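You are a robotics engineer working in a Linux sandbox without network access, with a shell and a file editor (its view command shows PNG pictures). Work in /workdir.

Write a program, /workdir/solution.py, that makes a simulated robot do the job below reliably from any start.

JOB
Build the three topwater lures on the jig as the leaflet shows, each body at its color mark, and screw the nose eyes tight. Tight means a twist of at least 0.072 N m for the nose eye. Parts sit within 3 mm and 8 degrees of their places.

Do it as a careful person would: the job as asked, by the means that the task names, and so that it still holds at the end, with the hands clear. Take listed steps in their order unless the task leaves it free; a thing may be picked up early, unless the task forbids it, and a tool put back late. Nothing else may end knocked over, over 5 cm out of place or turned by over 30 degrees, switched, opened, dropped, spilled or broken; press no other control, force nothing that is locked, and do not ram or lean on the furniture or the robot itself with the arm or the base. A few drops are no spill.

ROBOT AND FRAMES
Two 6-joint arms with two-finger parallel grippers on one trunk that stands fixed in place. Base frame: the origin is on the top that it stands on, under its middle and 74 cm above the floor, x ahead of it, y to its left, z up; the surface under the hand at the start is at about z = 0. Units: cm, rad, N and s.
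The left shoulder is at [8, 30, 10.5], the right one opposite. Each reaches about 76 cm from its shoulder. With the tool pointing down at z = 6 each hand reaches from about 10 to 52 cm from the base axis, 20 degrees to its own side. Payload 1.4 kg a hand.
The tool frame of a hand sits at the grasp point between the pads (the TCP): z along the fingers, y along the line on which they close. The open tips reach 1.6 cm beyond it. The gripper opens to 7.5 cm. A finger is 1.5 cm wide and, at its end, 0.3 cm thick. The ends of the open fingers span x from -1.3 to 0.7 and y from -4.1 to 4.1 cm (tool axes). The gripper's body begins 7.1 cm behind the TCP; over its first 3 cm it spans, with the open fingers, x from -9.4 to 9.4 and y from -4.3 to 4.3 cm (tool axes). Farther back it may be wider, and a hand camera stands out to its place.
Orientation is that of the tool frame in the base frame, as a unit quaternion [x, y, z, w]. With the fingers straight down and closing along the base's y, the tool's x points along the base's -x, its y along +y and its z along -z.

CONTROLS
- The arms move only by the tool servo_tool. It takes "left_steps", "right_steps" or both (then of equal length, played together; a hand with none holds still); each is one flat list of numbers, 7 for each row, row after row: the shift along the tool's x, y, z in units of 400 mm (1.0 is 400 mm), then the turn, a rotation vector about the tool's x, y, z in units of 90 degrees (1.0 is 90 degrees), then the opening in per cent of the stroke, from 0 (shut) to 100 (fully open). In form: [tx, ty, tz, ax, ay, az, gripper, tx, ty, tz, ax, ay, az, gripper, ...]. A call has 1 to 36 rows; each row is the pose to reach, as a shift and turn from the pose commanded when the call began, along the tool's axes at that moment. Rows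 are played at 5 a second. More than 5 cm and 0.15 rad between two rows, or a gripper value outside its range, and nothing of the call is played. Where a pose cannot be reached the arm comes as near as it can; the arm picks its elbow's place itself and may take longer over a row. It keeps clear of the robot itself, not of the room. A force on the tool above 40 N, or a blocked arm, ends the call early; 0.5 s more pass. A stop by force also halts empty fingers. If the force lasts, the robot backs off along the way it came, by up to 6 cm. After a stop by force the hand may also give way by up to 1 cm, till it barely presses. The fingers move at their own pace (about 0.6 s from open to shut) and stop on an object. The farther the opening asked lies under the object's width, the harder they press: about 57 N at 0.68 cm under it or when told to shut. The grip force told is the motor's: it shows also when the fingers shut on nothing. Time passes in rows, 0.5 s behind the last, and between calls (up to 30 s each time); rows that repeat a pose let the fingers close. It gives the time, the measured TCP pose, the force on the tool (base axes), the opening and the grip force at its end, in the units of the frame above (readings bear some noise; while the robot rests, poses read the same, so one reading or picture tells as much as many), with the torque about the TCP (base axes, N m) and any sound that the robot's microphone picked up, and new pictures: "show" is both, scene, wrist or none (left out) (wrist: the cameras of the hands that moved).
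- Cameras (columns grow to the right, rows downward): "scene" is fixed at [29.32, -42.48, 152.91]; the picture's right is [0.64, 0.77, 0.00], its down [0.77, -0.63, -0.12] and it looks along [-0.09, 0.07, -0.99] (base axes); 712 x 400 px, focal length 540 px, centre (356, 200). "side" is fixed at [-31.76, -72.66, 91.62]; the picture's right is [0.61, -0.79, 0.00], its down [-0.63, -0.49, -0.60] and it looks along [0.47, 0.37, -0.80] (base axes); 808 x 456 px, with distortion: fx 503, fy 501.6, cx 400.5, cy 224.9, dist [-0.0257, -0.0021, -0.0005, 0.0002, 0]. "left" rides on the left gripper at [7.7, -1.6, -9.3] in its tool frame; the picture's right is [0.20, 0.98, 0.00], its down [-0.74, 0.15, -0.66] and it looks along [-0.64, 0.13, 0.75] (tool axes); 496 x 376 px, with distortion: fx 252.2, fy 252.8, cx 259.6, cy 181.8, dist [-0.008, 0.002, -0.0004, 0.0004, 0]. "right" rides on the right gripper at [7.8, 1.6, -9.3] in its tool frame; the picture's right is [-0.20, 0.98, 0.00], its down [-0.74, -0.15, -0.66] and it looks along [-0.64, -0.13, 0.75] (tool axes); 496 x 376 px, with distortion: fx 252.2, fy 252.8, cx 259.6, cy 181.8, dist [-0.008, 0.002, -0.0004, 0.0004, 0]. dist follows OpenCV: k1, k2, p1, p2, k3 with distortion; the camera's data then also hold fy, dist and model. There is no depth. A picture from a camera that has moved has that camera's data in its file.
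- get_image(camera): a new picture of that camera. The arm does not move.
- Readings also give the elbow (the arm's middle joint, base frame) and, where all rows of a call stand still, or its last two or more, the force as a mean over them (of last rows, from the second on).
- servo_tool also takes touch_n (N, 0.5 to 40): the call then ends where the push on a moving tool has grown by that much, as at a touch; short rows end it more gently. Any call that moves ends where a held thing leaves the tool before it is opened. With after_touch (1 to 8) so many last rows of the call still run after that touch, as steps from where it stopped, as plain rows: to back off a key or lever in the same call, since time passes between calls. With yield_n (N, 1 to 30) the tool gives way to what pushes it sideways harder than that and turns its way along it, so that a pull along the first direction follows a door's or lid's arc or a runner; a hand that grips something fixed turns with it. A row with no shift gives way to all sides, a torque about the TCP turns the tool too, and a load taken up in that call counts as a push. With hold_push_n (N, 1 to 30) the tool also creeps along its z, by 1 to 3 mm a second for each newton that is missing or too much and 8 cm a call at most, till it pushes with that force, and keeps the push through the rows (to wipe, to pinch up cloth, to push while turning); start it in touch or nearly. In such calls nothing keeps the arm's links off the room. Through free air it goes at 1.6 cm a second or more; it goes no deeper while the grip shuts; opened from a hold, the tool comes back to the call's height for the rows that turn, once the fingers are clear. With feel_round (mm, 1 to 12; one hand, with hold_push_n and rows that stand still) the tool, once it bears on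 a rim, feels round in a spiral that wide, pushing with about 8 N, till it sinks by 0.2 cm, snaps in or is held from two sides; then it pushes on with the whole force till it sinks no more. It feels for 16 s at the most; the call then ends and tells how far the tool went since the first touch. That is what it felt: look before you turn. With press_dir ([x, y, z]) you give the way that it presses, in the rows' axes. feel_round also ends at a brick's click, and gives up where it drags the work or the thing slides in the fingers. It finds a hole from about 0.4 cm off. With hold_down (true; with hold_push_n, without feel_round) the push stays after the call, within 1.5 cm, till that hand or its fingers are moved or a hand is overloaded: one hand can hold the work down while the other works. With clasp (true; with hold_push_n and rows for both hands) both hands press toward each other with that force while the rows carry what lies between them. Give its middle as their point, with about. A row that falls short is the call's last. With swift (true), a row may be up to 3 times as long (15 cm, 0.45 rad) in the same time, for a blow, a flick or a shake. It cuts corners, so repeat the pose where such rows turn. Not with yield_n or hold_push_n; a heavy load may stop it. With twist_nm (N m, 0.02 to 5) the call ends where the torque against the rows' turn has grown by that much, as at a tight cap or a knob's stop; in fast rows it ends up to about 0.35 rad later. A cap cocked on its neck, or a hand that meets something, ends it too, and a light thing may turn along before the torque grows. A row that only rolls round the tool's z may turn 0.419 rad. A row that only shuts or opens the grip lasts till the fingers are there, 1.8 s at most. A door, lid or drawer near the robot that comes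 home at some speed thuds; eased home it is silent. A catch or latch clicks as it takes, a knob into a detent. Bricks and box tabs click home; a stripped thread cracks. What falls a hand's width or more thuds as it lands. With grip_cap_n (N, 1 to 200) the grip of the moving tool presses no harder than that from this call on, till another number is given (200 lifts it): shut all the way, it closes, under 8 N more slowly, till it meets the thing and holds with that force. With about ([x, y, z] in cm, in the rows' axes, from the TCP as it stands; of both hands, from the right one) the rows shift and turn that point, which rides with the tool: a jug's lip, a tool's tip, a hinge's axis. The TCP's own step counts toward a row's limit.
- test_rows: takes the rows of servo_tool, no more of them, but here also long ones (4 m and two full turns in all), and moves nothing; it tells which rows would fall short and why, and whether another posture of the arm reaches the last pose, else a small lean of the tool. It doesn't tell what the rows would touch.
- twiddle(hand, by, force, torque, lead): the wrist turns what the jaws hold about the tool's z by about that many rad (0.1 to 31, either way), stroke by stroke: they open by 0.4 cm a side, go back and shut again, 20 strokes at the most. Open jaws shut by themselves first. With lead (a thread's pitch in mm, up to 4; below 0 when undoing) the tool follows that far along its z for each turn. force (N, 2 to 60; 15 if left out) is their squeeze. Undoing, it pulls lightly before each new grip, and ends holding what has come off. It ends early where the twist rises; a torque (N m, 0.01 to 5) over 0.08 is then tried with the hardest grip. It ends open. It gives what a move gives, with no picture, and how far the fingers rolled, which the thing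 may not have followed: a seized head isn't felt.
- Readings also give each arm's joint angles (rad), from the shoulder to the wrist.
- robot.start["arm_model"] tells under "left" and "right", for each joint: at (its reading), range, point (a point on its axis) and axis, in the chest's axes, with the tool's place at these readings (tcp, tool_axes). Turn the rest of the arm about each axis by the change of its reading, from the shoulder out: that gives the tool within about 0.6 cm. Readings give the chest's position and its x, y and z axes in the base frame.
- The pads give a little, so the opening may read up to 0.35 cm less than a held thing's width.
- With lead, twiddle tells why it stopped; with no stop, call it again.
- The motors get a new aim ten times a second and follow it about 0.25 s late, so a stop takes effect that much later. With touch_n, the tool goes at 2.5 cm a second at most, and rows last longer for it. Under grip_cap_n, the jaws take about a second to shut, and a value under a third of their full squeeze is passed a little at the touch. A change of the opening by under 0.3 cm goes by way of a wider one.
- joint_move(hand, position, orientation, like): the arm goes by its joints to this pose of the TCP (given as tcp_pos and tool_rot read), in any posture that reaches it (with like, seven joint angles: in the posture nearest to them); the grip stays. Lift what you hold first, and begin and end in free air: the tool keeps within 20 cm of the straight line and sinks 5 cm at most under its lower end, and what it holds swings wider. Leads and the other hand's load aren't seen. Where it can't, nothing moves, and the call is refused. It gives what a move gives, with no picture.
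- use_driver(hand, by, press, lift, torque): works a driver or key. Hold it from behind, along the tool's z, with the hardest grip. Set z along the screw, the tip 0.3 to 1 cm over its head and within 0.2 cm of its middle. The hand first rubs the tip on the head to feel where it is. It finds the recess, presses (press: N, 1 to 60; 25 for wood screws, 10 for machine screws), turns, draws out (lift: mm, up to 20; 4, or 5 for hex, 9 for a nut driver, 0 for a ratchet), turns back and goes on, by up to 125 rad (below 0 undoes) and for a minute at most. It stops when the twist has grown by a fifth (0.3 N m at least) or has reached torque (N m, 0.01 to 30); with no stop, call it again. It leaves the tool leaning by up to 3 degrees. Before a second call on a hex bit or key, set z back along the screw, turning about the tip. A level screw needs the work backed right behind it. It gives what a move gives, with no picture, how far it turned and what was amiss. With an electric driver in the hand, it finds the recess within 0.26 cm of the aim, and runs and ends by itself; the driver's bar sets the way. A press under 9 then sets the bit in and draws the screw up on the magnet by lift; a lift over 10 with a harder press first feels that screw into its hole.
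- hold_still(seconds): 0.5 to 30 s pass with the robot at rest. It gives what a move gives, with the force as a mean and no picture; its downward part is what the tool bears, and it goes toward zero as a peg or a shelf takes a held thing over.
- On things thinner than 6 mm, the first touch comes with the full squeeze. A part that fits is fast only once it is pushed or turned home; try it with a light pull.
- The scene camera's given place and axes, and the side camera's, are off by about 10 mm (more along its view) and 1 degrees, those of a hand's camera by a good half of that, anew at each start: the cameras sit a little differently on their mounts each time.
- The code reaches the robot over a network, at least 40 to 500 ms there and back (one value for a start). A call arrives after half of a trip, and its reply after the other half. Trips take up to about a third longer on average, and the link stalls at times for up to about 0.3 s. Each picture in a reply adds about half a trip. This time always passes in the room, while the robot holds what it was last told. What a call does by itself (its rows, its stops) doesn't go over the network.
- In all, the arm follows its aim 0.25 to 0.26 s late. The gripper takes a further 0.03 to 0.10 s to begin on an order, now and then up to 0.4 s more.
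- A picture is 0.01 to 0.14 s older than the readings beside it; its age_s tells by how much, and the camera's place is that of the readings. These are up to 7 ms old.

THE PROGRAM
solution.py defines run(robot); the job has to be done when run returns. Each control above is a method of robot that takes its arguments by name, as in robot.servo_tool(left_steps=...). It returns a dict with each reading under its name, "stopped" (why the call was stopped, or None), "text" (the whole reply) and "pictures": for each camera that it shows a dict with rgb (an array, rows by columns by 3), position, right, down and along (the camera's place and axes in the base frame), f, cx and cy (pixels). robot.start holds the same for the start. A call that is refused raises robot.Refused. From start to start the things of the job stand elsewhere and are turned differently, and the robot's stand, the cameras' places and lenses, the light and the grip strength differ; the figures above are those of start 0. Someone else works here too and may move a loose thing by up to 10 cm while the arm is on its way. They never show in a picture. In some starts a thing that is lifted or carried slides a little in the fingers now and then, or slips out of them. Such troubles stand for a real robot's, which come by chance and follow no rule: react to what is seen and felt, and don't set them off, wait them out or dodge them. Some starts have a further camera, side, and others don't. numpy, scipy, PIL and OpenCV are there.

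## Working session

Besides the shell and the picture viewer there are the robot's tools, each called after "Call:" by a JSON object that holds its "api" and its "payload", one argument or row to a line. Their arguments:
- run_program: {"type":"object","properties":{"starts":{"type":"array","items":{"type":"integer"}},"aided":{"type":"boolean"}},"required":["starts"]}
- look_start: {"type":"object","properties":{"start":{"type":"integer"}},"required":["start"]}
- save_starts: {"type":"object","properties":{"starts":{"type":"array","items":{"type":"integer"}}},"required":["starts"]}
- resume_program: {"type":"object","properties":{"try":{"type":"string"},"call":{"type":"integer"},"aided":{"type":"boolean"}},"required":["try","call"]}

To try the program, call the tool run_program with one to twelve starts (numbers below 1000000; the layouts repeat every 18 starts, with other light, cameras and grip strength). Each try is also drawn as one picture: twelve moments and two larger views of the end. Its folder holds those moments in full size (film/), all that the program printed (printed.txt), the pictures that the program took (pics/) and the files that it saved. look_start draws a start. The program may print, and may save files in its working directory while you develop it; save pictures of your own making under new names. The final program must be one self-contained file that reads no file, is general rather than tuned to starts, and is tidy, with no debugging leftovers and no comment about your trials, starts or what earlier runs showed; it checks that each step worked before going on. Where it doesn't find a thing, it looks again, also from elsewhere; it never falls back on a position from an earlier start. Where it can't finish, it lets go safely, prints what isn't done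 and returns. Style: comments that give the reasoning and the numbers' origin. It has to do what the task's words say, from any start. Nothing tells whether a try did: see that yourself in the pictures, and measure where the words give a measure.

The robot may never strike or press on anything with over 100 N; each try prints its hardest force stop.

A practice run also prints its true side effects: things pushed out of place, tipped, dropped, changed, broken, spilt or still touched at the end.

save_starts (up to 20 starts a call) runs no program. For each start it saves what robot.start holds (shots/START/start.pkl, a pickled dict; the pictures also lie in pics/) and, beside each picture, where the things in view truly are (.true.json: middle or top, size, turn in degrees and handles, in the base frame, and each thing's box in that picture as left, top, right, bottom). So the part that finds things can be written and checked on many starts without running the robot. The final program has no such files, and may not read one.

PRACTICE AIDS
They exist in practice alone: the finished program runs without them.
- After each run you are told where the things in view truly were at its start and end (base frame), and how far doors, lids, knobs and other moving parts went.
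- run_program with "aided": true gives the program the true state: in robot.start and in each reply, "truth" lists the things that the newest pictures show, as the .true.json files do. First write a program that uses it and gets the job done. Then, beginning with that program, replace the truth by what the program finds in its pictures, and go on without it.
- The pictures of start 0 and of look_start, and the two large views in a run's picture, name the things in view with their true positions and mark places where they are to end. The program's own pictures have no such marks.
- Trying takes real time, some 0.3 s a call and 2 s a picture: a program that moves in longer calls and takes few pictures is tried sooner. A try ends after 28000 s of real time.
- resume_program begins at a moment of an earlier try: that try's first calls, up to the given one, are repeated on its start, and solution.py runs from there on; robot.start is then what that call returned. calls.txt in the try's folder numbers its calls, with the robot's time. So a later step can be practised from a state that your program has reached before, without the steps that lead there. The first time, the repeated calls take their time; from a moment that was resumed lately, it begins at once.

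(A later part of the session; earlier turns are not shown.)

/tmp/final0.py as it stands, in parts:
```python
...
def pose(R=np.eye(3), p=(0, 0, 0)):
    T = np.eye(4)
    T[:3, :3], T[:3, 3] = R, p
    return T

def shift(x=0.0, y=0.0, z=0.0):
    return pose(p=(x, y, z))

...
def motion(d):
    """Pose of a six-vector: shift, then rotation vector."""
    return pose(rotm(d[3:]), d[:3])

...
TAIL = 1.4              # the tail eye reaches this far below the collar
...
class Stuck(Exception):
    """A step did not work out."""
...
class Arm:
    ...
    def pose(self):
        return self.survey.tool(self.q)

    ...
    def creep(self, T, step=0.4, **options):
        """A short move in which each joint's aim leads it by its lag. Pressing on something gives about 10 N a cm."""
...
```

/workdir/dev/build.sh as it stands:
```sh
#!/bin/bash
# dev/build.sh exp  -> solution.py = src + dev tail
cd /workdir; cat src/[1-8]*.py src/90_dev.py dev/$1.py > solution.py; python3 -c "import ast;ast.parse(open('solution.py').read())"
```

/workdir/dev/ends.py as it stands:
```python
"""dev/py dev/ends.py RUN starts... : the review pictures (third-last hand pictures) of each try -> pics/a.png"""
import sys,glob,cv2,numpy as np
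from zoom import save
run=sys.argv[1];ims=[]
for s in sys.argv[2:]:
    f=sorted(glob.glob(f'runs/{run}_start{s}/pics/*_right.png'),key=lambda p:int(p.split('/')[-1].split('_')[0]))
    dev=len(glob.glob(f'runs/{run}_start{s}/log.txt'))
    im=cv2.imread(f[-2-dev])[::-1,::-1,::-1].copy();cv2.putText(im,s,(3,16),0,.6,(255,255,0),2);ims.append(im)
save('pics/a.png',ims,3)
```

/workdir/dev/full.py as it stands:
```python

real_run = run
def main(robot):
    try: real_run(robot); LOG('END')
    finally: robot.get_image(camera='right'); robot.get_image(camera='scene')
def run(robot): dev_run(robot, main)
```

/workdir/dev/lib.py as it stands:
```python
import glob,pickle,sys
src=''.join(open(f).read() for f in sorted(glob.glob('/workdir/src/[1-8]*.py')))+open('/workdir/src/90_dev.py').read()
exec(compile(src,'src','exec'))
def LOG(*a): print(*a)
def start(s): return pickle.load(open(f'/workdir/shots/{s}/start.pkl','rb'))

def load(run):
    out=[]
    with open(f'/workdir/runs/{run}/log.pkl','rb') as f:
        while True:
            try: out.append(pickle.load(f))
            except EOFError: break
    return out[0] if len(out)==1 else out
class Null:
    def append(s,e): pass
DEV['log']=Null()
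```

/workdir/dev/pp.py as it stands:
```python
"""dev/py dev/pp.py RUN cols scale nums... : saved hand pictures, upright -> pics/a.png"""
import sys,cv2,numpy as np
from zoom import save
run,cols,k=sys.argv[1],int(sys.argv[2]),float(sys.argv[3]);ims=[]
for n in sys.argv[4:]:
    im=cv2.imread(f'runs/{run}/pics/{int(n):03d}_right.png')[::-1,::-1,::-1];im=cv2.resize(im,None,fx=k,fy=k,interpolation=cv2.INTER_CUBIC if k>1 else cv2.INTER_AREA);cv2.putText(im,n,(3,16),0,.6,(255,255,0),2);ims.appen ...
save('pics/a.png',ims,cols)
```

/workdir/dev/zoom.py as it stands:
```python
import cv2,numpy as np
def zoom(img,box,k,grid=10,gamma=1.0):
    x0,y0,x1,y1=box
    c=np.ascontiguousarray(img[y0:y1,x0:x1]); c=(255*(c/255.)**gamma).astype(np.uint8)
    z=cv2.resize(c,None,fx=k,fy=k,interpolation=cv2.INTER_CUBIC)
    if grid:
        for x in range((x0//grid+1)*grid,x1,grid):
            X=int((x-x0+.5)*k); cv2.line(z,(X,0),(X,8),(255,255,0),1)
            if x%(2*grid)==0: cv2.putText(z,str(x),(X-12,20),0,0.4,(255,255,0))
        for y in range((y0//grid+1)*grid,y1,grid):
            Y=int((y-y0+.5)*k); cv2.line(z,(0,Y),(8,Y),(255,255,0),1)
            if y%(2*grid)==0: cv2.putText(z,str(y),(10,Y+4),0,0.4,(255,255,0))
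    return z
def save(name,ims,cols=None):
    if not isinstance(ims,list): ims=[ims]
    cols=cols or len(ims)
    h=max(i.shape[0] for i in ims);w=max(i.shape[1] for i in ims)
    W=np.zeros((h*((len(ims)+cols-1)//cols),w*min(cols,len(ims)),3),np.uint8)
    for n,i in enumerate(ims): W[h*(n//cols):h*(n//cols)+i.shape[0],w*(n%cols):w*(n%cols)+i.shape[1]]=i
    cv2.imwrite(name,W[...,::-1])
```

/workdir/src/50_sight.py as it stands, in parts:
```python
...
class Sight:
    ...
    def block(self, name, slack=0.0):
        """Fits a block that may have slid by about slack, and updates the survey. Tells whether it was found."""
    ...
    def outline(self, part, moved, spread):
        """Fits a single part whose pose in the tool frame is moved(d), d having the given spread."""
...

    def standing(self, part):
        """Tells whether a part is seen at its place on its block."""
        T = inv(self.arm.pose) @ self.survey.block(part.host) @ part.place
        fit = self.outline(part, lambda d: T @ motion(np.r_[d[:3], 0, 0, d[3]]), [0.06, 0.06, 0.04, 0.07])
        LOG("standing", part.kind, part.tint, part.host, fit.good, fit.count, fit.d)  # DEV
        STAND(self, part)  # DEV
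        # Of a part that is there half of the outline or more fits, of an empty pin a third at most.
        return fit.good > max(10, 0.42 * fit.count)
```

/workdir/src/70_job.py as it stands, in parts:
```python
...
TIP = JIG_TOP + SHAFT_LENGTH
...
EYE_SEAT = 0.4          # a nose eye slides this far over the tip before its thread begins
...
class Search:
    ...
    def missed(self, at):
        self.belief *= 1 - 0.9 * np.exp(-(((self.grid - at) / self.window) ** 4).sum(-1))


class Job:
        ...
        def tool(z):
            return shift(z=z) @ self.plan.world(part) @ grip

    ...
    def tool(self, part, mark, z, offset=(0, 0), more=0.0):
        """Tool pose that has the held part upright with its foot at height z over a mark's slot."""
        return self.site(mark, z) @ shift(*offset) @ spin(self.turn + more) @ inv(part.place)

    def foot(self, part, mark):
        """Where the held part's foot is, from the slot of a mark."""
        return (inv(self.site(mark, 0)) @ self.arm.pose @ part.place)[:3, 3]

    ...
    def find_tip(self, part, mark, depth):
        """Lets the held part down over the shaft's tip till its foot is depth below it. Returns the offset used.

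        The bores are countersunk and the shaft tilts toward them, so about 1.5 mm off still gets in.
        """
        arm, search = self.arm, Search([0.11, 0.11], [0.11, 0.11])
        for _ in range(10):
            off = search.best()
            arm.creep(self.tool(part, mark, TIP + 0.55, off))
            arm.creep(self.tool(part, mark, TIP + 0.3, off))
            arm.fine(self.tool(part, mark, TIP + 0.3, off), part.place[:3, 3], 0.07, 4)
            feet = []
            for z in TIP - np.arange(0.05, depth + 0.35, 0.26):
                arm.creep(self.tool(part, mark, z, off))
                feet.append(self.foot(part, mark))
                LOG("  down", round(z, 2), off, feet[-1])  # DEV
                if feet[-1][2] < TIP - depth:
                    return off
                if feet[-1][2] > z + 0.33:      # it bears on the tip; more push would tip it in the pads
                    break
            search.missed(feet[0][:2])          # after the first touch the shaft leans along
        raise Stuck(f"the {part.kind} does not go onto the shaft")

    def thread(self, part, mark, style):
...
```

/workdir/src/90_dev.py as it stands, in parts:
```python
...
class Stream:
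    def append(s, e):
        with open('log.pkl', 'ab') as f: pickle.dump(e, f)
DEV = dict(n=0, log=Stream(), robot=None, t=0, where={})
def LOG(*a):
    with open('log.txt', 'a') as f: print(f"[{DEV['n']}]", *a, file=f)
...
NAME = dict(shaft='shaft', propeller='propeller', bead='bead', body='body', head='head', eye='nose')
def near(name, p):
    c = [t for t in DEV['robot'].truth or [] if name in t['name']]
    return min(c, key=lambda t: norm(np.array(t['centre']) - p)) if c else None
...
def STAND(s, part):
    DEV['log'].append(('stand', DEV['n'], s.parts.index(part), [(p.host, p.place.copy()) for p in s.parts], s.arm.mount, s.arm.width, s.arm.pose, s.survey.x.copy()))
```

View /workdir/pics/b.png

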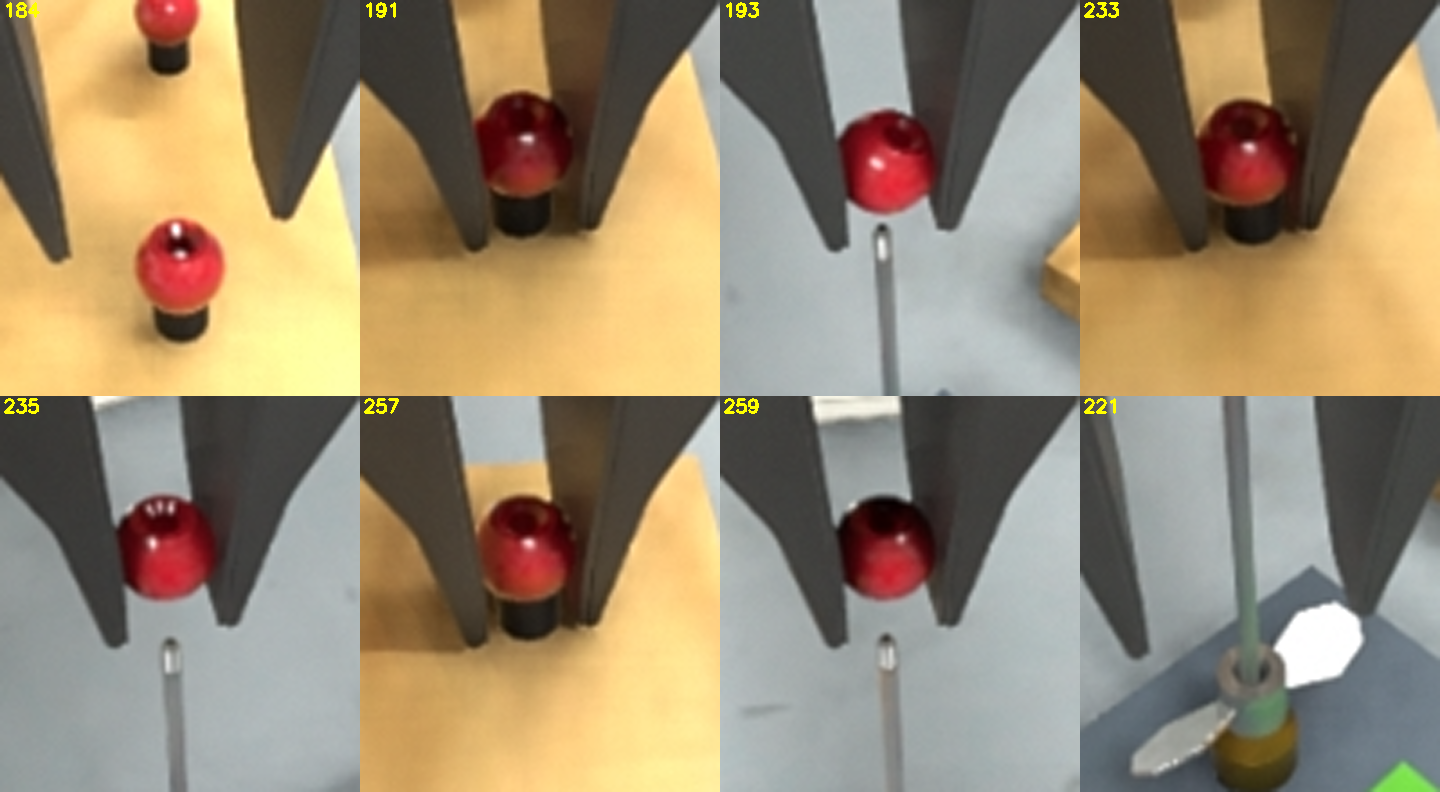

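View /workdir/pics/a.png

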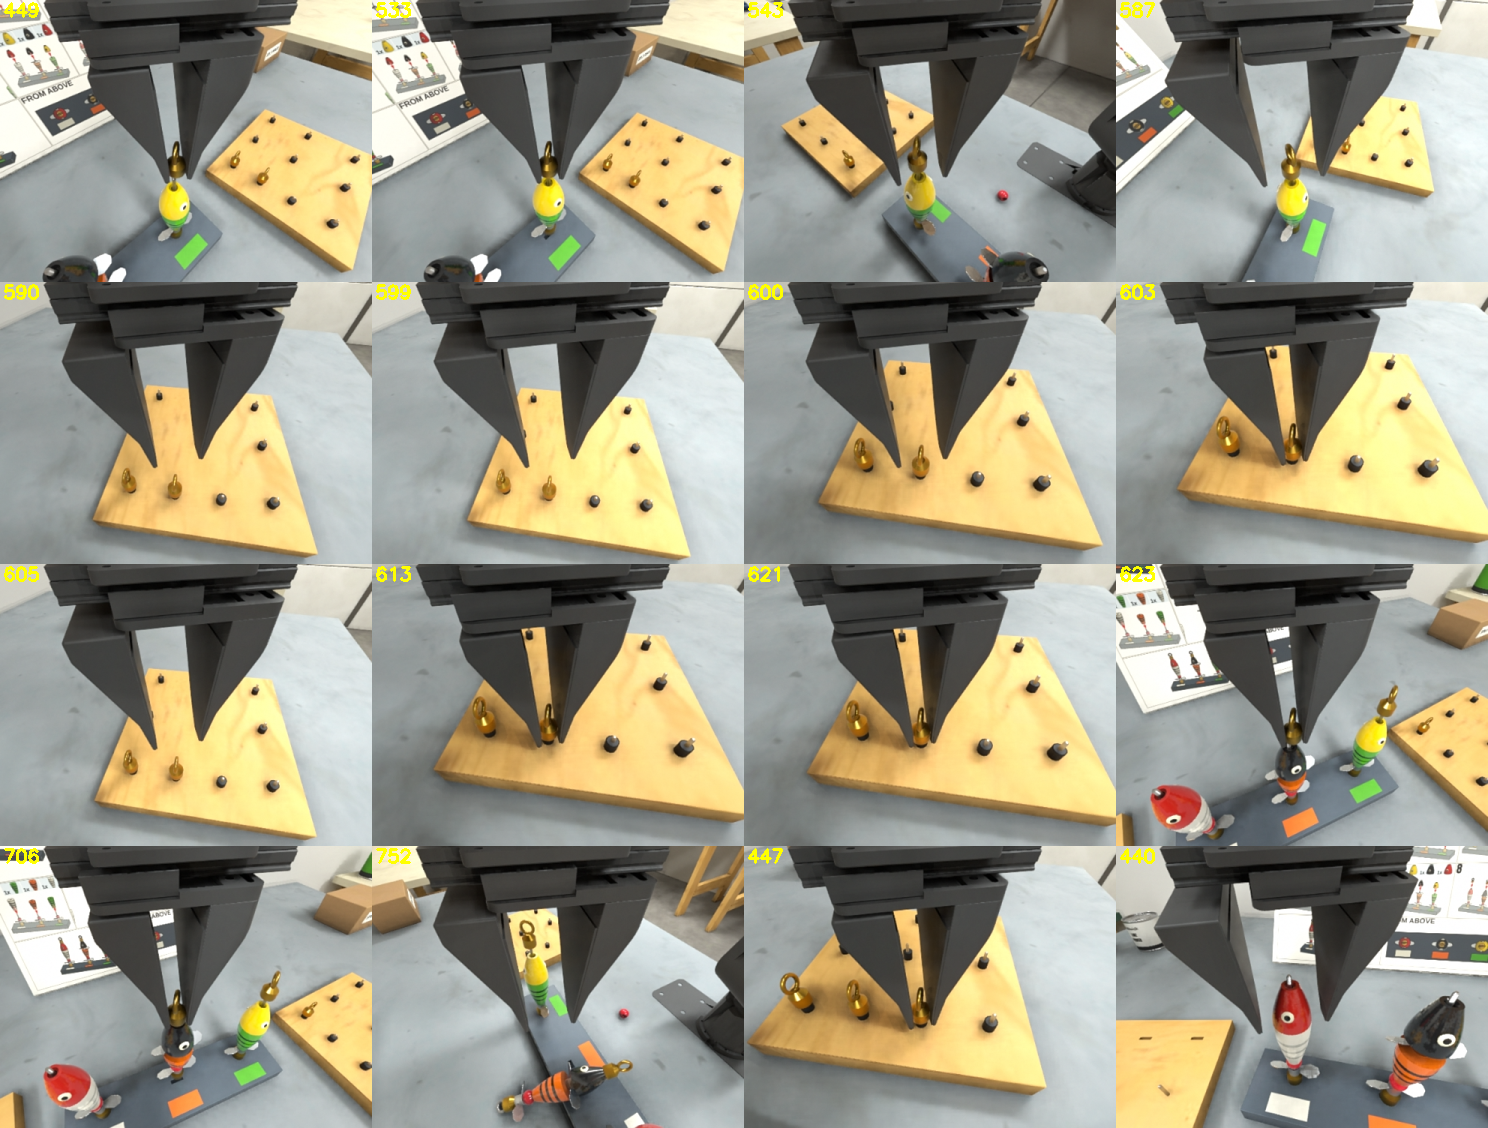

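```bash
cd /workdir
cat > dev/t9.py <<'E'
from lib import *
L=load('019_start47')
for e in L:
    if e[0]=='servo_tool' and 84<e[1]<100:
        t=[x for x in e[3].get('truth',[]) if 'prop' in x['name']]
        print(e[1],bool(e[3].get('pictures')),len(e[3].get('truth',[])),[x['centre'] for x in t][:2])
print(t[0])
E
dev/py dev/t9.py; grep -h "held carried" runs/01[789]_*/log.txt | awk '{k=$4; t=$NF+0; n[k]++; if(t>4) printf "%s:%s ",k,$NF} END{for(k in n) print k,n[k]}'; grep -h "started" runs/019_*/log.txt runs/020_*/log.txt | sed 's/[][]/ /g' | awk '{printf "%.2f ",$7}'; echo; for f in runs/019_*/log.txt runs/020_*/log.txt; do grep -B1 started $f | grep down | sed 's/[][]/ /g' | awk '{printf "%.2f ",$NF}'; echo -n "| "; done
```

```text
85 False 16 [[27.5, -65.3, 3.2], [26.7, -72.1, 3.2]]
86 False 16 [[27.5, -65.3, 3.2], [26.7, -72.1, 3.2]]
87 False 16 [[27.5, -65.3, 3.2], [26.7, -72.1, 3.2]]
88 True 16 [[27.5, -65.3, 3.2], [26.7, -72.1, 3.2]]
89 False 16 [[27.5, -65.3, 3.2], [26.6, -72.0, 3.2]]
90 True 16 [[27.5, -65.3, 3.2], [26.6, -72.0, 3.2]]
91 False 16 [[27.5, -65.3, 3.2], [26.6, -72.0, 3.2]]
92 False 16 [[27.5, -65.3, 3.2], [26.6, -72.0, 3.2]]
93 False 16 [[27.5, -65.3, 3.2], [26.6, -72.0, 3.2]]
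94 False 16 [[27.5, -65.3, 3.2], [26.6, -72.0, 3.2]]
95 False 16 [[27.5, -65.3, 3.2], [26.6, -72.0, 3.2]]
96 False 16 [[27.5, -65.3, 3.2], [26.6, -72.0, 3.2]]
97 False 16 [[27.5, -65.3, 3.2], [26.6, -72.0, 3.2]]
98 False 16 [[27.5, -65.3, 3.2], [26.6, -72.0, 3.2]]
99 True 16 [[27.5, -65.3, 3.2], [26.6, -72.0, 3.2]]
{'name': 'propeller', 'centre': [27.5, -65.3, 3.2], 'size': [4.6, 1.1, 1.0], 'yaw': -97.0, 'tilt': 0, 'foot_top_z': [2.7, 3.7]}
shaft 97
body 83
propeller 120
bead 98
head 78
eye 67
13.88 13.78 13.81 13.75 13.83 13.79 13.75 13.79 13.86 13.76 13.84 13.85 13.78 13.79 13.85 13.83 13.82 13.79 13.82 13.79 13.77 13.73 13.89 13.81 13.79 13.78 13.79 13.83 13.81 13.80 13.78 13.84 13.85 13.80 13.79 13.84 13.79 13.81 13.77 13.85 13.84 13.79 13.76 13.79 13.82 13.87 13.84 13.82 13.79 13.83 13.77 13.83 13.85 13.80 13.77 13.78 13.88 13.77 13.86 13.81 13.75 13.84 13.83 
13.90 13.86 13.88 | 13.86 13.86 13.85 | 13.78 13.91 13.89 | 13.85 13.85 13.90 | | 13.82 13.81 13.90 | 13.84 13.87 13.82 | 13.87 13.83 13.79 | 13.72 13.90 13.89 | | 13.84 13.79 13.85 | | 13.82 13.83 13.79 | 13.87 13.81 13.87 | 13.89 13.82 13.87 | 13.82 13.85 13.83 | 13.89 13.87 13.91 | 13.78 13.82 13.82 | 13.91 13.87 13.90 | 13.81 13.83 13.81 | 13.87 13.82 13.85 | 13.81 13.91 13.86 | 13.80 13.87 13.79 | 13.76 13.89 13.87 | 
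```

```bash
cd /workdir; python3 - <<'E'
def sub(p,a,b):
    s=open(p).read(); assert s.count(a)==1,(p,a,s.count(a)); open(p,'w').write(s.replace(a,b))
sub('src/50_sight.py','''    def standing(self, part):
        """Tells whether a part is seen at its place on its block."""
        T = inv(self.arm.pose) @ self.survey.block(part.host) @ part.place
        fit = self.outline(part, lambda d: T @ motion(np.r_[d[:3], 0, 0, d[3]]), [0.06, 0.06, 0.04, 0.07])
''','''    def at_place(self, part, rise=0.0):
        """Fits a part at its place on its block, or so much above it."""
        T = inv(self.arm.pose) @ self.survey.block(part.host) @ part.place @ shift(z=rise)
        return self.outline(part, lambda d: T @ motion(np.r_[d[:3], 0, 0, d[3]]), [0.06, 0.06, 0.04, 0.07])

    def risen(self, stack, rise):
        """Tells whether the parts of a lure are rather seen raised by so much than at rest."""
        raised, resting = (sum(self.at_place(part, z).good for part in stack) for z in (rise, 0.0))
        LOG("risen", rise, raised, resting, [t["centre"] for t in DEV["robot"].truth or [] if "head" in t["name"]])  # DEV
        for part in stack: STAND(self, part)  # DEV
        return raised > resting

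    def standing(self, part):
        """Tells whether a part is seen at its place on its block."""
        fit = self.at_place(part)
''')
sub('src/70_job.py','''                if feet[-1][2] < TIP - depth:
                    return off
''','''                if DEV.get("pull") and part.kind == "eye": continue  # DEV
                if feet[-1][2] < TIP - depth:
                    return off
''')
sub('src/70_job.py','''            search.missed(feet[0][:2])          # after the first touch the shaft leans along
        raise Stuck(f"the {part.kind} does not go onto the shaft")
''','''            if part.kind == "eye" and self.caught(part, mark, off):
                return off
            search.missed(feet[0][:2])          # after the first touch the shaft leans along
        raise Stuck(f"the {part.kind} does not go onto the shaft")

    def caught(self, part, mark, off):
        """Tells by a pull whether a nose eye that seemed to stop short is on its thread all the same.

        On its thread it is only 0.2 cm lower than on the tip's rim, and it may have slid as much in the pads.
        A caught eye lifts the lure; the pull is half as long as the tail eye, which so stays in its slot.
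        """
        bottom = self.foot(part, mark)[2]
        self.arm.creep(self.tool(part, mark, bottom + TAIL / 2, off), look=True)
        if not self.sight.risen(self.stacks[mark], self.foot(part, mark)[2] - bottom):
            return False
        part.place = part.place @ shift(z=TIP - EYE_SEAT - bottom)
        self.arm.creep(self.tool(part, mark, TIP - EYE_SEAT, off))
        return True
''')
sub('src/70_job.py','''                LOG("  down", round(z, 2), off, feet[-1])  # DEV
''','''                LOG("  down", round(z, 2), off, feet[-1], TRUE(part, self))  # DEV
''')
s=open('src/90_dev.py').read()
s+='''def TRUE(part, job):
    t = near(NAME[part.kind], job.arm.pose[:3, 3])
    return t and (t['centre'], t['tilt'], job.arm.width)
'''
open('src/90_dev.py','w').write(s)
E
cat dev/s1.py | head -30; (echo "DEV['pull']=True"; cat dev/full.py) > dev/pull.py
```

```text
from lib import *
import lib
class Fake: pass
out=[]
for d in sorted(glob.glob(f'runs/{sys.argv[1]}_*')):
    L=load(d[5:]); chain=Chain(L[0][2]); last=None
    for e in L:
        if e[0] not in('draw','held','stand','start') and 'right' in e[3].get('pictures',{}): last=e[3]
        if e[0]=='stand':
            _,n,i,hp,mount,width,pos,x=e
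            out.append(dict(run=d[5:],n=n,i=i,hp=hp,mount=mount,width=width,pose=pos,x=x,pic=last['pictures']['right'],truth=last.get('truth')))
pickle.dump(out,open(f'/tmp/stand{sys.argv[1]}.pkl','wb')); print(len(out))
```

```bash
cd /workdir; dev/py dev/mock.py 13 | tail -2; dev/build.sh pull
```

```text
The three lures are built.
13 calls 466 t 1021.2000000000022
```

Call:
{"api": "run_program", "payload": {
  "starts": [67,66,64,70,80,85],
  "aided": true
}}

```text
start 67: the program ran to its end; ended at 611 s after 340 calls; force stops 0; side effects: none; picture: runs/022_start67/film.png
truly, at the start (base frame, cm): lure jig middle [26.0, -35.0, 1.1], turned -90.0 degrees; lure shaft middle [26.4, -1.1, 7.2], turned -79.0 degrees; propeller middle [22.4, -64.0, 3.2], turned -84.0 degrees; white lure body middle [21.3, -8.8, 4.3], turned -79.0 degrees; red lure head middle [16.3, -16.4, 3.4], turned -79.0 degrees; lure shaft middle [27.7, -7.5, 7.2], turned -79.0 degrees; propeller middle [23.0, -70.7, 3.2], turned -84.0 degrees; orange lure body middle [22.6, -15.1, 3.8], turned -79.0 degrees; propeller middle [28.6, -63.4, 3.2], turned -84.0 degrees; black lure head middle [13.7, -3.7, 3.4], turned -79.0 degrees; lure shaft middle [29.0, -13.8, 7.2], turned -79.0 degrees; propeller middle [29.3, -70.1, 3.2], turned -84.0 degrees; green lure body middle [20.0, -2.4, 4.3], turned -79.0 degrees; yellow lure head middle [15.0, -10.1, 3.4], turned -79.0 degrees; nose eye middle [23.7, -56.8, 4.0], turned -84.0 degrees; clear coat tin middle [46.0, 28.0, 5.0], turned -95.0 degrees
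truly, at the end (base frame, cm): lure jig middle [26.0, -35.0, 1.1], turned -90.0 degrees; lure shaft middle [26.6, -26.5, 7.5], turned -89.0 degrees; propeller middle [26.5, -26.6, 4.1], turned 91.0 degrees; white lure body middle [26.5, -26.6, 8.1], turned -119.0 degrees; red lure head middle [16.3, -16.4, 3.4], turned -78.0 degrees; lure shaft middle [26.6, -35.0, 7.5], turned -93.0 degrees; propeller middle [26.5, -35.0, 4.1], turned -78.0 degrees; orange lure body middle [26.6, -35.0, 7.6], turned -123.0 degrees; propeller middle [26.6, -35.0, 10.0], turned -117.0 degrees; black lure head middle [13.7, -3.7, 3.4], turned -78.0 degrees; lure shaft middle [26.6, -43.5, 7.5], turned -87.0 degrees; propeller middle [26.6, -43.4, 4.1], turned -89.0 degrees; red bead middle [26.6, -26.5, 5.2], turned -12.0 degrees; green lure body middle [26.6, -43.4, 8.1], turned -171.0 degrees; yellow lure head middle [41.2, -38.2, 1.0], turned -108.0 degrees; clear coat tin middle [46.0, 28.0, 5.0], turned -95.0 degrees
Stopped: a head is not where it should be on the board of shafts, bodies and heads. Not done: head at the green mark, head at the orange mark, head at the white mark, eye at the green mark, eye at the orange mark, eye at the white mark.

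start 66: the program ran to its end; ended at 1096 s after 572 calls; force stops 0; side effects: none; picture: runs/022_start66/film.png
truly, at the start (base frame, cm): lure jig middle [21.0, -35.0, 1.1], turned -90.0 degrees; lure shaft middle [33.3, -1.9, 7.2], turned -95.0 degrees; propeller middle [31.1, -63.4, 3.2], turned -70.0 degrees; red bead middle [22.3, -59.5, 3.3], turned -70.0 degrees; white lure body middle [26.2, -7.7, 4.3], turned -95.0 degrees; red lure head middle [19.2, -13.6, 3.4], turned -95.0 degrees; lure shaft middle [32.7, -8.3, 7.2], turned -95.0 degrees; propeller middle [33.4, -69.8, 3.2], turned -70.0 degrees; red bead middle [24.4, -65.6, 3.3], turned -70.0 degrees; orange lure body middle [25.6, -14.2, 3.8], turned -95.0 degrees; propeller middle [37.0, -61.3, 3.2], turned -70.0 degrees; black lure head middle [20.3, -0.7, 3.4], turned -95.0 degrees; lure shaft middle [32.1, -14.8, 7.2], turned -95.0 degrees; propeller middle [39.3, -67.7, 3.2], turned -70.0 degrees; red bead middle [26.6, -71.7, 3.3], turned -70.0 degrees; green lure body middle [26.8, -1.3, 4.3], turned -95.0 degrees
truly, at the end (base frame, cm): lure jig middle [21.0, -35.0, 1.1], turned -90.0 degrees; lure shaft middle [21.6, -26.5, 7.5], turned -89.0 degrees; propeller middle [21.5, -26.5, 4.1], turned 90.0 degrees; red bead middle [21.7, -43.5, 5.1], turned -56.0 degrees; white lure body middle [21.6, -26.5, 8.1], turned -133.0 degrees; red lure head middle [21.5, -26.5, 12.0], turned -90.0 degrees; lure shaft middle [21.6, -35.0, 7.5], turned -91.0 degrees; propeller middle [21.6, -35.0, 4.1], turned -90.0 degrees; red bead middle [21.5, -34.9, 5.1], turned -36.0 degrees; orange lure body middle [21.6, -35.0, 7.6], turned -132.0 degrees; propeller middle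 [21.6, -35.0, 10.0], turned -89.0 degrees; black lure head middle [21.6, -35.0, 12.0], turned -87.0 degrees; lure shaft middle [21.6, -43.5, 7.5], turned -90.0 degrees; propeller middle [21.6, -43.5, 4.1], turned -89.0 degrees; red bead middle [21.6, -26.5, 5.1], turned -2.0 degrees; green lure body middle [21.6, -43.5, 8.1], turned 163.0 degrees
The nose eye at the green mark is tight: 0.12 N m after 4.1 turns.
The nose eye at the orange mark is tight: 0.12 N m after 4.1 turns.
The nose eye at the white mark is tight: 0.13 N m after 4.1 turns.
The three lures are built.

start 64: the program ran to its end; ended at 1118 s after 544 calls; force stops 0; side effects: none; picture: runs/022_start64/film.png
truly, at the start (base frame, cm): lure jig middle [21.0, -35.0, 1.1], turned -90.0 degrees; lure shaft middle [31.9, -1.5, 7.2], turned -82.0 degrees; propeller middle [30.0, -63.3, 3.2], turned -100.0 degrees; red bead middle [24.2, -55.5, 3.3], turned -100.0 degrees; white lure body middle [26.4, -8.9, 4.3], turned -82.0 degrees; red lure head middle [20.9, -16.3, 3.4], turned -82.0 degrees; lure shaft middle [32.8, -8.0, 7.2], turned -82.0 degrees; propeller middle [28.8, -70.0, 3.2], turned -100.0 degrees; red bead middle [23.1, -61.9, 3.3], turned -100.0 degrees; orange lure body middle [27.3, -15.3, 3.8], turned -82.0 degrees; propeller middle [36.2, -64.3, 3.2], turned -100.0 degrees; black lure head middle [19.0, -3.4, 3.4], turned -82.0 degrees; lure shaft middle [33.7, -14.4, 7.2], turned -82.0 degrees; propeller middle [35.0, -71.0, 3.2], turned -100.0 degrees; red bead middle [22.0, -68.3, 3.3], turned -100.0 degrees; green lure body middle [25.4, -2.5, 4.3], turned -82.0 degrees
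truly, at the end (base frame, cm): lure jig middle [21.0, -35.0, 1.1], turned -90.0 degrees; lure shaft middle [21.6, -26.5, 7.5], turned -91.0 degrees; propeller middle [21.6, -26.4, 4.1], turned 90.0 degrees; red bead middle [21.6, -43.5, 5.1], turned -123.0 degrees; white lure body middle [21.6, -26.4, 8.1], turned -122.0 degrees; red lure head middle [21.6, -26.4, 12.0], turned -90.0 degrees; lure shaft middle [21.6, -35.0, 7.5], turned -91.0 degrees; propeller middle [21.6, -34.9, 4.1], turned -91.0 degrees; red bead middle [21.5, -35.0, 5.1], turned -63.0 degrees; orange lure body middle [21.6, -34.9, 7.6], turned -134.0 degrees; propeller middle [21.5, -34.9, 10.0], turned -91.0 degrees; black lure head middle [21.5, -34.9, 12.0], turned -91.0 degrees; lure shaft middle [21.6, -43.5, 7.5], turned -91.0 degrees; propeller middle [21.6, -43.5, 4.1], turned -95.0 degrees; red bead middle [21.6, -26.5, 5.1], turned -21.0 degrees; green lure body middle [21.6, -43.5, 8.1], turned 176.0 degrees
The nose eye at the green mark is tight: 0.17 N m after 4.1 turns.
The nose eye at the orange mark is tight: 0.15 N m after 4.1 turns.
The nose eye at the white mark is tight: 0.14 N m after 4.1 turns.
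The three lures are built.

start 70: the program ran to its end; ended at 1236 s after 573 calls; force stops 0; side effects: none; picture: runs/022_start70/film.png
truly, at the start (base frame, cm): lure jig middle [31.1, -32.5, 1.1], turned 135.0 degrees; lure shaft middle [50.1, -63.7, 7.2], turned 134.0 degrees; propeller middle [15.6, -7.6, 3.2], turned 135.0 degrees; red bead middle [25.3, -7.4, 3.3], turned 135.0 degrees; white lure body middle [50.3, -54.5, 4.3], turned 134.0 degrees; red lure head middle [50.5, -45.3, 3.4], turned 134.0 degrees; lure shaft middle [45.6, -59.0, 7.2], turned 134.0 degrees; propeller middle [10.8, -2.8, 3.2], turned 135.0 degrees; red bead middle [20.7, -2.8, 3.3], turned 135.0 degrees; orange lure body middle [45.8, -49.8, 3.8], turned 134.0 degrees; propeller middle [11.1, -12.1, 3.2], turned 135.0 degrees; black lure head middle [59.5, -54.7, 3.4], turned 134.0 degrees; lure shaft middle [41.1, -54.3, 7.2], turned 134.0 degrees; propeller middle [6.3, -7.3, 3.2], turned 135.0 degrees; red bead middle [16.1, 1.8, 3.3], turned 135.0 degrees; green lure body middle [54.8, -59.2, 4.3], turned 134.0 degrees
truly, at the end (base frame, cm): lure jig middle [31.1, -32.5, 1.1], turned 135.0 degrees; lure shaft middle [36.7, -39.0, 7.5], turned 135.0 degrees; propeller middle [36.7, -39.0, 4.1], turned -40.0 degrees; red bead middle [24.7, -27.0, 5.1], turned 96.0 degrees; white lure body middle [36.7, -39.0, 8.1], turned 144.0 degrees; red lure head middle [36.7, -39.0, 12.0], turned 141.0 degrees; lure shaft middle [30.7, -33.0, 7.5], turned 135.0 degrees; propeller middle [30.7, -33.0, 4.1], turned -44.0 degrees; red bead middle [30.7, -33.0, 5.1], turned 62.0 degrees; orange lure body middle [30.7, -33.0, 7.6], turned 152.0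 degrees; propeller middle [24.7, -27.0, 4.1], turned -42.0 degrees; black lure head middle [30.7, -33.0, 12.0], turned 130.0 degrees; lure shaft middle [24.7, -27.0, 7.5], turned 135.0 degrees; propeller middle [30.7, -33.0, 10.0], turned -46.0 degrees; red bead middle [36.7, -39.0, 5.1], turned 50.0 degrees; green lure body middle [24.7, -27.0, 8.1], turned 145.0 degrees
The nose eye at the green mark is tight: 0.12 N m after 4.1 turns.
The nose eye at the orange mark is tight: 0.15 N m after 4.1 turns.
The nose eye at the white mark is tight: 0.15 N m after 4.1 turns.
The three lures are built.

start 80: the program ran to its end; ended at 1236 s after 564 calls; force stops 0; side effects: none; picture: runs/022_start80/film.png
truly, at the start (base frame, cm): lure jig middle [26.0, -35.0, 1.1], turned -90.0 degrees; lure shaft middle [28.5, -2.2, 7.2], turned -101.0 degrees; propeller middle [28.2, -66.5, 3.2], turned -72.0 degrees; red bead middle [19.4, -62.4, 3.3], turned -72.0 degrees; white lure body middle [20.8, -7.3, 4.3], turned -101.0 degrees; red lure head middle [13.2, -12.4, 3.4], turned -101.0 degrees; lure shaft middle [27.2, -8.6, 7.2], turned -101.0 degrees; propeller middle [30.3, -73.0, 3.2], turned -72.0 degrees; red bead middle [21.5, -68.5, 3.3], turned -72.0 degrees; orange lure body middle [19.5, -13.7, 3.8], turned -101.0 degrees; propeller middle [34.2, -64.5, 3.2], turned -72.0 degrees; black lure head middle [15.7, 0.3, 3.4], turned -101.0 degrees; lure shaft middle [25.9, -15.0, 7.2], turned -101.0 degrees; propeller middle [36.3, -71.0, 3.2], turned -72.0 degrees; red bead middle [23.5, -74.7, 3.3], turned -72.0 degrees; green lure body middle [22.1, -0.9, 4.3], turned -101.0 degrees
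truly, at the end (base frame, cm): lure jig middle [26.0, -35.0, 1.1], turned -90.0 degrees; lure shaft middle [26.6, -26.5, 7.5], turned -89.0 degrees; propeller middle [26.5, -26.5, 4.1], turned 87.0 degrees; red bead middle [26.5, -43.5, 5.1], turned -38.0 degrees; white lure body middle [26.6, -26.5, 8.1], turned -148.0 degrees; red lure head middle [26.6, -26.5, 12.0], turned -87.0 degrees; lure shaft middle [26.6, -35.0, 7.5], turned -90.0 degrees; propeller middle [26.5, -35.0, 4.1], turned -90.0 degrees; red bead middle [26.6, -35.1, 5.1], turned -12.0 degrees; orange lure body middle [26.6, -35.0, 7.6], turned -169.0 degrees; propeller middle [26.6, -35.1, 10.0], turned -90.0 degrees; black lure head middle [26.6, -35.0, 12.0], turned -90.0 degrees; lure shaft middle [26.6, -43.5, 7.5], turned -90.0 degrees; propeller middle [26.5, -43.4, 4.1], turned -92.0 degrees; red bead middle [26.5, -26.4, 5.1], turned 10.0 degrees; green lure body middle [26.5, -43.5, 8.1], turned 173.0 degrees
The nose eye at the green mark is tight: 0.12 N m after 4.1 turns.
The nose eye at the orange mark is tight: 0.16 N m after 4.1 turns.
The nose eye at the white mark is tight: 0.12 N m after 4.0 turns.
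The three lures are built.

start 85: the program ran to its end; ended at 1112 s after 564 calls; force stops 0; side effects: none; picture: runs/022_start85/film.png
truly, at the start (base frame, cm): lure jig middle [26.0, -35.0, 1.1], turned -90.0 degrees; lure shaft middle [26.4, -1.1, 7.2], turned -79.0 degrees; propeller middle [22.4, -64.0, 3.2], turned -84.0 degrees; red bead middle [14.7, -58.0, 3.3], turned -84.0 degrees; white lure body middle [21.3, -8.8, 4.3], turned -79.0 degrees; red lure head middle [16.3, -16.4, 3.4], turned -79.0 degrees; lure shaft middle [27.7, -7.5, 7.2], turned -79.0 degrees; propeller middle [23.0, -70.7, 3.2], turned -84.0 degrees; red bead middle [15.4, -64.5, 3.3], turned -84.0 degrees; orange lure body middle [22.6, -15.1, 3.8], turned -79.0 degrees; propeller middle [28.6, -63.4, 3.2], turned -84.0 degrees; black lure head middle [13.7, -3.7, 3.4], turned -79.0 degrees; lure shaft middle [29.0, -13.8, 7.2], turned -79.0 degrees; propeller middle [29.3, -70.1, 3.2], turned -84.0 degrees; red bead middle [16.0, -70.9, 3.3], turned -84.0 degrees; green lure body middle [20.0, -2.4, 4.3], turned -79.0 degrees
truly, at the end (base frame, cm): lure jig middle [26.0, -35.0, 1.1], turned -90.0 degrees; lure shaft middle [26.6, -26.5, 7.5], turned -90.0 degrees; propeller middle [26.5, -26.5, 4.1], turned 87.0 degrees; red bead middle [26.6, -43.4, 5.1], turned -44.0 degrees; white lure body middle [26.5, -26.6, 8.1], turned -129.0 degrees; red lure head middle [26.5, -26.6, 12.0], turned -93.0 degrees; lure shaft middle [26.6, -35.0, 7.5], turned -91.0 degrees; propeller middle [26.6, -34.9, 4.1], turned -88.0 degrees; red bead middle [26.6, -34.9, 5.1], turned -21.0 degrees; orange lure body middle [26.7, -35.0, 7.6], turned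 -124.0 degrees; propeller middle [26.6, -35.0, 10.0], turned -88.0 degrees; black lure head middle [26.6, -35.0, 12.0], turned -87.0 degrees; lure shaft middle [26.6, -43.5, 7.5], turned -91.0 degrees; propeller middle [26.6, -43.5, 4.1], turned -92.0 degrees; red bead middle [26.6, -26.6, 5.1], turned -3.0 degrees; green lure body middle [26.6, -43.5, 8.1], turned -173.0 degrees
The nose eye at the green mark is tight: 0.14 N m after 4.1 turns.
The nose eye at the orange mark is tight: 0.16 N m after 4.0 turns.
The nose eye at the white mark is tight: 0.12 N m after 4.0 turns.
The three lures are built.
```

```bash
cd /workdir; grep -h risen runs/022_*/log.txt | awk '{printf "%.2f:%s/%s  ",$3,$4,$5}'; echo; grep -E "held (carried|gripped)|SLID|RECOVER|GAVE|heldfit|sound|left the" runs/022_start67/log.txt | sed 's/array//; s/np.float64//g' | cut -c1-125 | tail -52
```

```text
0.54:147/139  0.58:174/160  0.61:164/154  0.57:138/132  0.57:189/167  0.53:145/149  0.69:144/140  0.65:138/137  0.51:168/152  0.63:156/134  0.51:162/150  0.52:212/173  0.52:173/160  0.66:152/136  0.66:201/178  0.58:143/151  0.57:155/159  0.63:163/159  
[14] held gripped shaft w 0.17 (([-0.19,  0.27,  0.  ]), 'yaw', 0, 'tilt', 0)
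[16] heldfit shaft 48 48 [-0.014  0.001  0.12   0.012]
[16] held carried shaft w 0.18 (([ 0.05, -0.04, -0.01]), 'yaw', 3, 'tilt', 1)
[17] heldfit shaft 46 48 [ 0.002  0.003 -0.018  0.002]
[30] heldfit shaft 47 48 [-0.026  0.005  0.175  0.02 ]
[38] held gripped shaft w 0.19 (([-0.13,  0.22,  0.  ]), 'yaw', -2, 'tilt', 0)
[40] heldfit shaft 48 48 [-0.018 -0.004  0.168  0.021]
[40] held carried shaft w 0.2 (([-0.01,  0.03, -0.02]), 'yaw', -4, 'tilt', 1)
[41] heldfit shaft 44 48 [-0.004  0.003 -0.024  0.004]
[57] heldfit shaft 44 48 [-0.015  0.001  0.032  0.008]
[71] heldfit shaft 45 48 [-0.014  0.001  0.063  0.011]
[82] heldfit shaft 45 48 [-0.007 -0.003  0.146  0.017]
[93] held gripped shaft w 0.18 (([-0.2 ,  0.13, -0.  ]), 'yaw', 0, 'tilt', 0)
[95] heldfit shaft 45 48 [-0.004  0.001  0.022  0.   ]
[95] held carried shaft w 0.18 (([ 0.02, -0.01, -0.05]), 'yaw', 1, 'tilt', 1)
[96] heldfit shaft 42 48 [-0.028 -0.016  0.035  0.005]
[99] heldfit shaft 47 48 [-0.019 -0.006  0.101  0.01 ]
[110] held gripped propeller w 1.02 (([-0.31,  0.05, -0.  ]), 'yaw', -1, 'tilt', 0)
[112] heldfit propeller 23 33 [-0.006  0.027  0.111 -0.001]
[112] held carried propeller w 1.02 (([0.06, 0.01, 0.06]), 'yaw', -1, 'tilt', 0)
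[134] held gripped propeller w 1.0 (([-0.36,  0.13, -0.  ]), 'yaw', 0, 'tilt', 0)
[136] heldfit propeller 24 32 [0.012 0.01  0.084 0.   ]
[136] held carried propeller w 1.0 (([ 0.1 , -0.08,  0.05]), 'yaw', 0, 'tilt', 0)
[158] held gripped propeller w 0.99 (([-0.34,  0.18,  0.  ]), 'yaw', 0, 'tilt', 0)
[160] heldfit propeller 23 32 [0.025 0.026 0.041 0.001]
[160] held carried propeller w 0.99 (([ 0.08, -0.04,  0.02]), 'yaw', 0, 'tilt', 0)
[179] held gripped bead w 1.26 (([-0.27,  0.16,  0.05]), 'yaw', -1, 'tilt', 0)
[181] heldfit bead 25 26 [ 0.005  0.001  0.001 -0.   ]
[181] held carried bead w 1.26 (([ 0.05, -0.05, -0.01]), 'yaw', -1, 'tilt', 0)
[197] held gripped bead w 1.26 (([-0.36,  0.12,  0.05]), 'yaw', -3, 'tilt', 0)
[199] heldfit bead 25 26 [ 0.01   0.001 -0.009 -0.   ]
[199] held carried bead w 1.25 (([ 0.06, -0.09, -0.05]), 'yaw', -5, 'tilt', 0)
[218] held gripped bead w 1.24 (([-0.37,  0.17,  0.05]), 'yaw', -2, 'tilt', 0)
[220] heldfit bead 24 24 [-0.001 -0.026 -0.135 -0.   ]
[220] held carried bead w 1.22 (([-0.06, -0.07,  0.06]), 'yaw', -12, 'tilt', 4)
[243] held gripped body w 2.44 (([-0.23,  0.11, -0.  ]), 'yaw', -1, 'tilt', 1)
[245] held carried body w 2.44 (([ 0.06, -0.06, -0.03]), 'yaw', 0, 'tilt', 0)
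[265] held gripped body w 2.3 (([-0.31,  0.06,  0.  ]), 'yaw', 9, 'tilt', 1)
[267] held carried body w 2.29 (([ 0.08, -0.01, -0.06]), 'yaw', 10, 'tilt', 1)
[288] held gripped body w 2.4 (([-0.22,  0.01,  0.  ]), 'yaw', 0, 'tilt', 0)
[290] held carried body w 2.4 (([-0.03, -0.07,  0.07]), 'yaw', 0, 'tilt', 0)
[305] held gripped propeller w 1.01 (([-0.43,  0.09, -0.  ]), 'yaw', -2, 'tilt', 0)
[307] heldfit propeller 25 33 [-0.003  0.022  0.039  0.   ]
[307] held carried propeller w 1.01 (([-0.01,  0.  , -0.09]), 'yaw', -3, 'tilt', 3)
[326] held gripped head w 2.4 (([-0.33,  0.01, -0.  ]), 'yaw', 0, 'tilt', 0)
[328] servo_tool ['heard: thud', 'stopped in row 23 (right hand): the held thing left the tool; the commanded pose is now the
[328] RECOVER Stuck('stopped in row 23 (right hand): the held thing left the tool; the commanded pose is now the measured one
[336] GAVE UP a head is not where it should be on the board of shafts, bodies and heads Traceback (most recent call last):
```

```bash
cd /workdir; cat > dev/slides.py <<'E'
import glob,re,sys,numpy as np
for f in sorted(sum([glob.glob(f'runs/{r}_*/log.txt') for r in sys.argv[1:]],[])):
    out=[];n=0
    for l in open(f):
        l=l.replace('array','').replace('np.float64','')
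        m=re.search(r'\[(\d+)\] held (\w+) (\w+) w (\S+) (.*)',l)
        if 'heldfit' in l: hf=float(l.split('[')[2].split()[2])
        if 'left the tool' in l and 'RECOVER' not in l and 'GAVE' not in l: out.append('DROP:'+g[0])
        if not m: continue
        v=[float(x) for x in re.findall(r'-?\d+\.?\d*',m[5])]
        if m[2]=='gripped': g=(m[3],float(m[4]),v);hf=0
        elif m[2]=='carried' and g:
            n+=1;dw=float(m[4])-g[1]
            if v and g[2] and abs(v[2])<1:
                dz,dy,t=v[2],(v[3]-g[2][3]+90)%180-90,v[4]
                if dz<-.16 or abs(dy)>6 or t>=3 or abs(dw)>.035: out.append(f'{m[3][:4]}@{m[1]}(z{dz:.2f} y{dy:.0f} t{t:.0f} w{dw:.2f})')
            elif hf<-.12 or abs(dw)>.035: out.append(f'{m[3][:4]}@{m[1]}(fit{hf:.2f} w{dw:.2f})')
            g=(g[0],g[1],g[2]) if 0 else None or g
    if out: print(f[5:16],n,' '.join(out[:7]))
E
python3 dev/slides.py 017 019 020 022; grep -l "left the tool" runs/*/log.txt
```

```text
017_start19 19 DROP:eye
017_start21 9 shaf@14(z-0.02 y3 t1 w0.04) shaf@45(z-0.60 y0 t2 w0.00)
017_start22 10 bead@159(z0.02 y1 t0 w-0.04)
017_start23 10 shaf@31(z-0.45 y-6 t0 w0.02) shaf@50(z-0.18 y0 t0 w0.00) prop@114(z0.10 y0 t3 w-0.01)
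017_start25 17 DROP:eye
017_start26 17 body@244(z0.27 y1 t2 w-0.06)
019_start44 19 shaf@24(z0.02 y-2 t1 w-0.10) shaf@108(z-0.01 y0 t1 w-0.08) body@289(z0.07 y-3 t3 w-0.10) prop@332(z-0.05 y1 t0 w-0.04) head@351(z-0.01 y0 t1 w-0.04) head@373(z-0.02 y0 t1 w-0.05) eye@542(fit0.01 w-0.04)
019_start45 19 shaf@42(z-0.02 y-1 t1 w-0.05) prop@87(z0.03 y0 t1 w-0.08) prop@110(z0.07 y-1 t0 w-0.07) prop@131(z0.11 y-1 t1 w-0.06) bead@169(z0.03 y0 t0 w-0.13) bead@189(z0.04 y0 t0 w-0.05) body@208(z-0.03 y1 t1 w-0.23)
019_start46 19 bead@186(z0.05 y0 t0 w-0.07) bead@203(z0.06 y-1 t1 w-0.07) body@245(z-0.00 y-1 t0 w-0.26) body@266(z-0.09 y0 t0 w-0.14) head@309(z-0.04 y1 t1 w-0.17) head@330(z0.08 y0 t0 w-0.20) head@353(z0.02 y1 t0 w-0.22)
019_start47 19 shaf@15(z-0.03 y0 t1 w-0.06) shaf@38(z-0.01 y0 t1 w-0.09) shaf@67(z-0.01 y0 t1 w-0.07) prop@111(z0.04 y0 t0 w-0.07) prop@132(z0.01 y0 t0 w-0.06) bead@154(z0.03 y0 t1 w-0.07) bead@194(z0.03 y0 t0 w-0.04)
019_start49 19 shaf@52(z0.00 y1 t1 w-0.10) shaf@121(z-0.02 y2 t1 w-0.05) prop@138(z0.03 y-2 t4 w-0.08) prop@160(z0.03 y0 t0 w-0.12) prop@184(z0.05 y0 t1 w-0.09) bead@205(z0.01 y0 t0 w-0.05) bead@224(z0.00 y-9 t1 w-0.13)
019_start50 19 shaf@25(z-0.08 y-2 t1 w-0.05) shaf@73(z0.01 y0 t1 w-0.10) prop@144(z0.09 y0 t0 w-0.09) prop@164(z0.06 y-1 t0 w-0.04) body@247(z0.64 y-4 t1 w-0.05) body@269(z0.13 y0 t2 w-0.06) body@291(z0.03 y-5 t2 w-0.11)
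019_start51 19 shaf@31(z-0.09 y3 t1 w-0.06) shaf@74(z0.02 y-3 t1 w0.05) shaf@101(z0.09 y1 t1 w-0.09) prop@156(z0.05 y0 t1 w-0.08) bead@175(z0.00 y0 t1 w-0.06) bead@196(z0.14 y0 t1 w-0.09) body@235(z-0.04 y1 t1 w-0.11)
019_start52 19 shaf@45(z0.00 y-1 t1 w-0.06) prop@98(z-0.02 y0 t0 w-0.06) body@233(z-0.04 y0 t0 w-0.05)
019_start54 19 shaf@15(z-0.02 y2 t1 w-0.05) shaf@86(z-0.08 y0 t1 w-0.06) prop@101(z0.07 y0 t0 w-0.08) prop@125(z0.04 y0 t0 w-0.05) prop@144(z0.00 y0 t0 w0.04) bead@163(z-0.04 y0 t2 w-0.07) bead@203(z0.09 y0 t0 w-0.07)
020_start58 19 bead@166(fit0.01 w-0.04)
020_start61 19 body@241(fit0.00 w-0.05)
020_start63 19 body@205(fit0.00 w-0.10)
020_start64 19 shaf@50(fit-0.15 w0.00)
020_start65 19 bead@176(fit0.01 w-0.04)
020_start66 19 shaf@35(fit-0.34 w-0.01) body@247(fit0.00 w-0.06)
020_start70 19 head@294(fit-0.29 w-0.06) eye@366(fit-0.12 w0.00)
022_start64 19 prop@74(z-0.03 y-4 t4 w-0.02)
022_start66 19 body@210(z0.28 y-1 t1 w-0.04)
022_start67 13 bead@220(z0.06 y-10 t4 w-0.02) prop@307(z-0.09 y-1 t3 w0.00) DROP:head
022_start70 19 body@236(z0.24 y1 t6 w-0.03)
022_start80 19 body@234(z0.04 y0 t3 w0.00)
022_start85 19 body@234(z0.00 y3 t0 w-0.07)
runs/016_start0/log.txt
runs/017_start19/log.txt
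runs/017_start25/log.txt
runs/018_start27/log.txt
runs/018_start39/log.txt
runs/018_start40/log.txt
runs/018_start42/log.txt
runs/022_start67/log.txt
```

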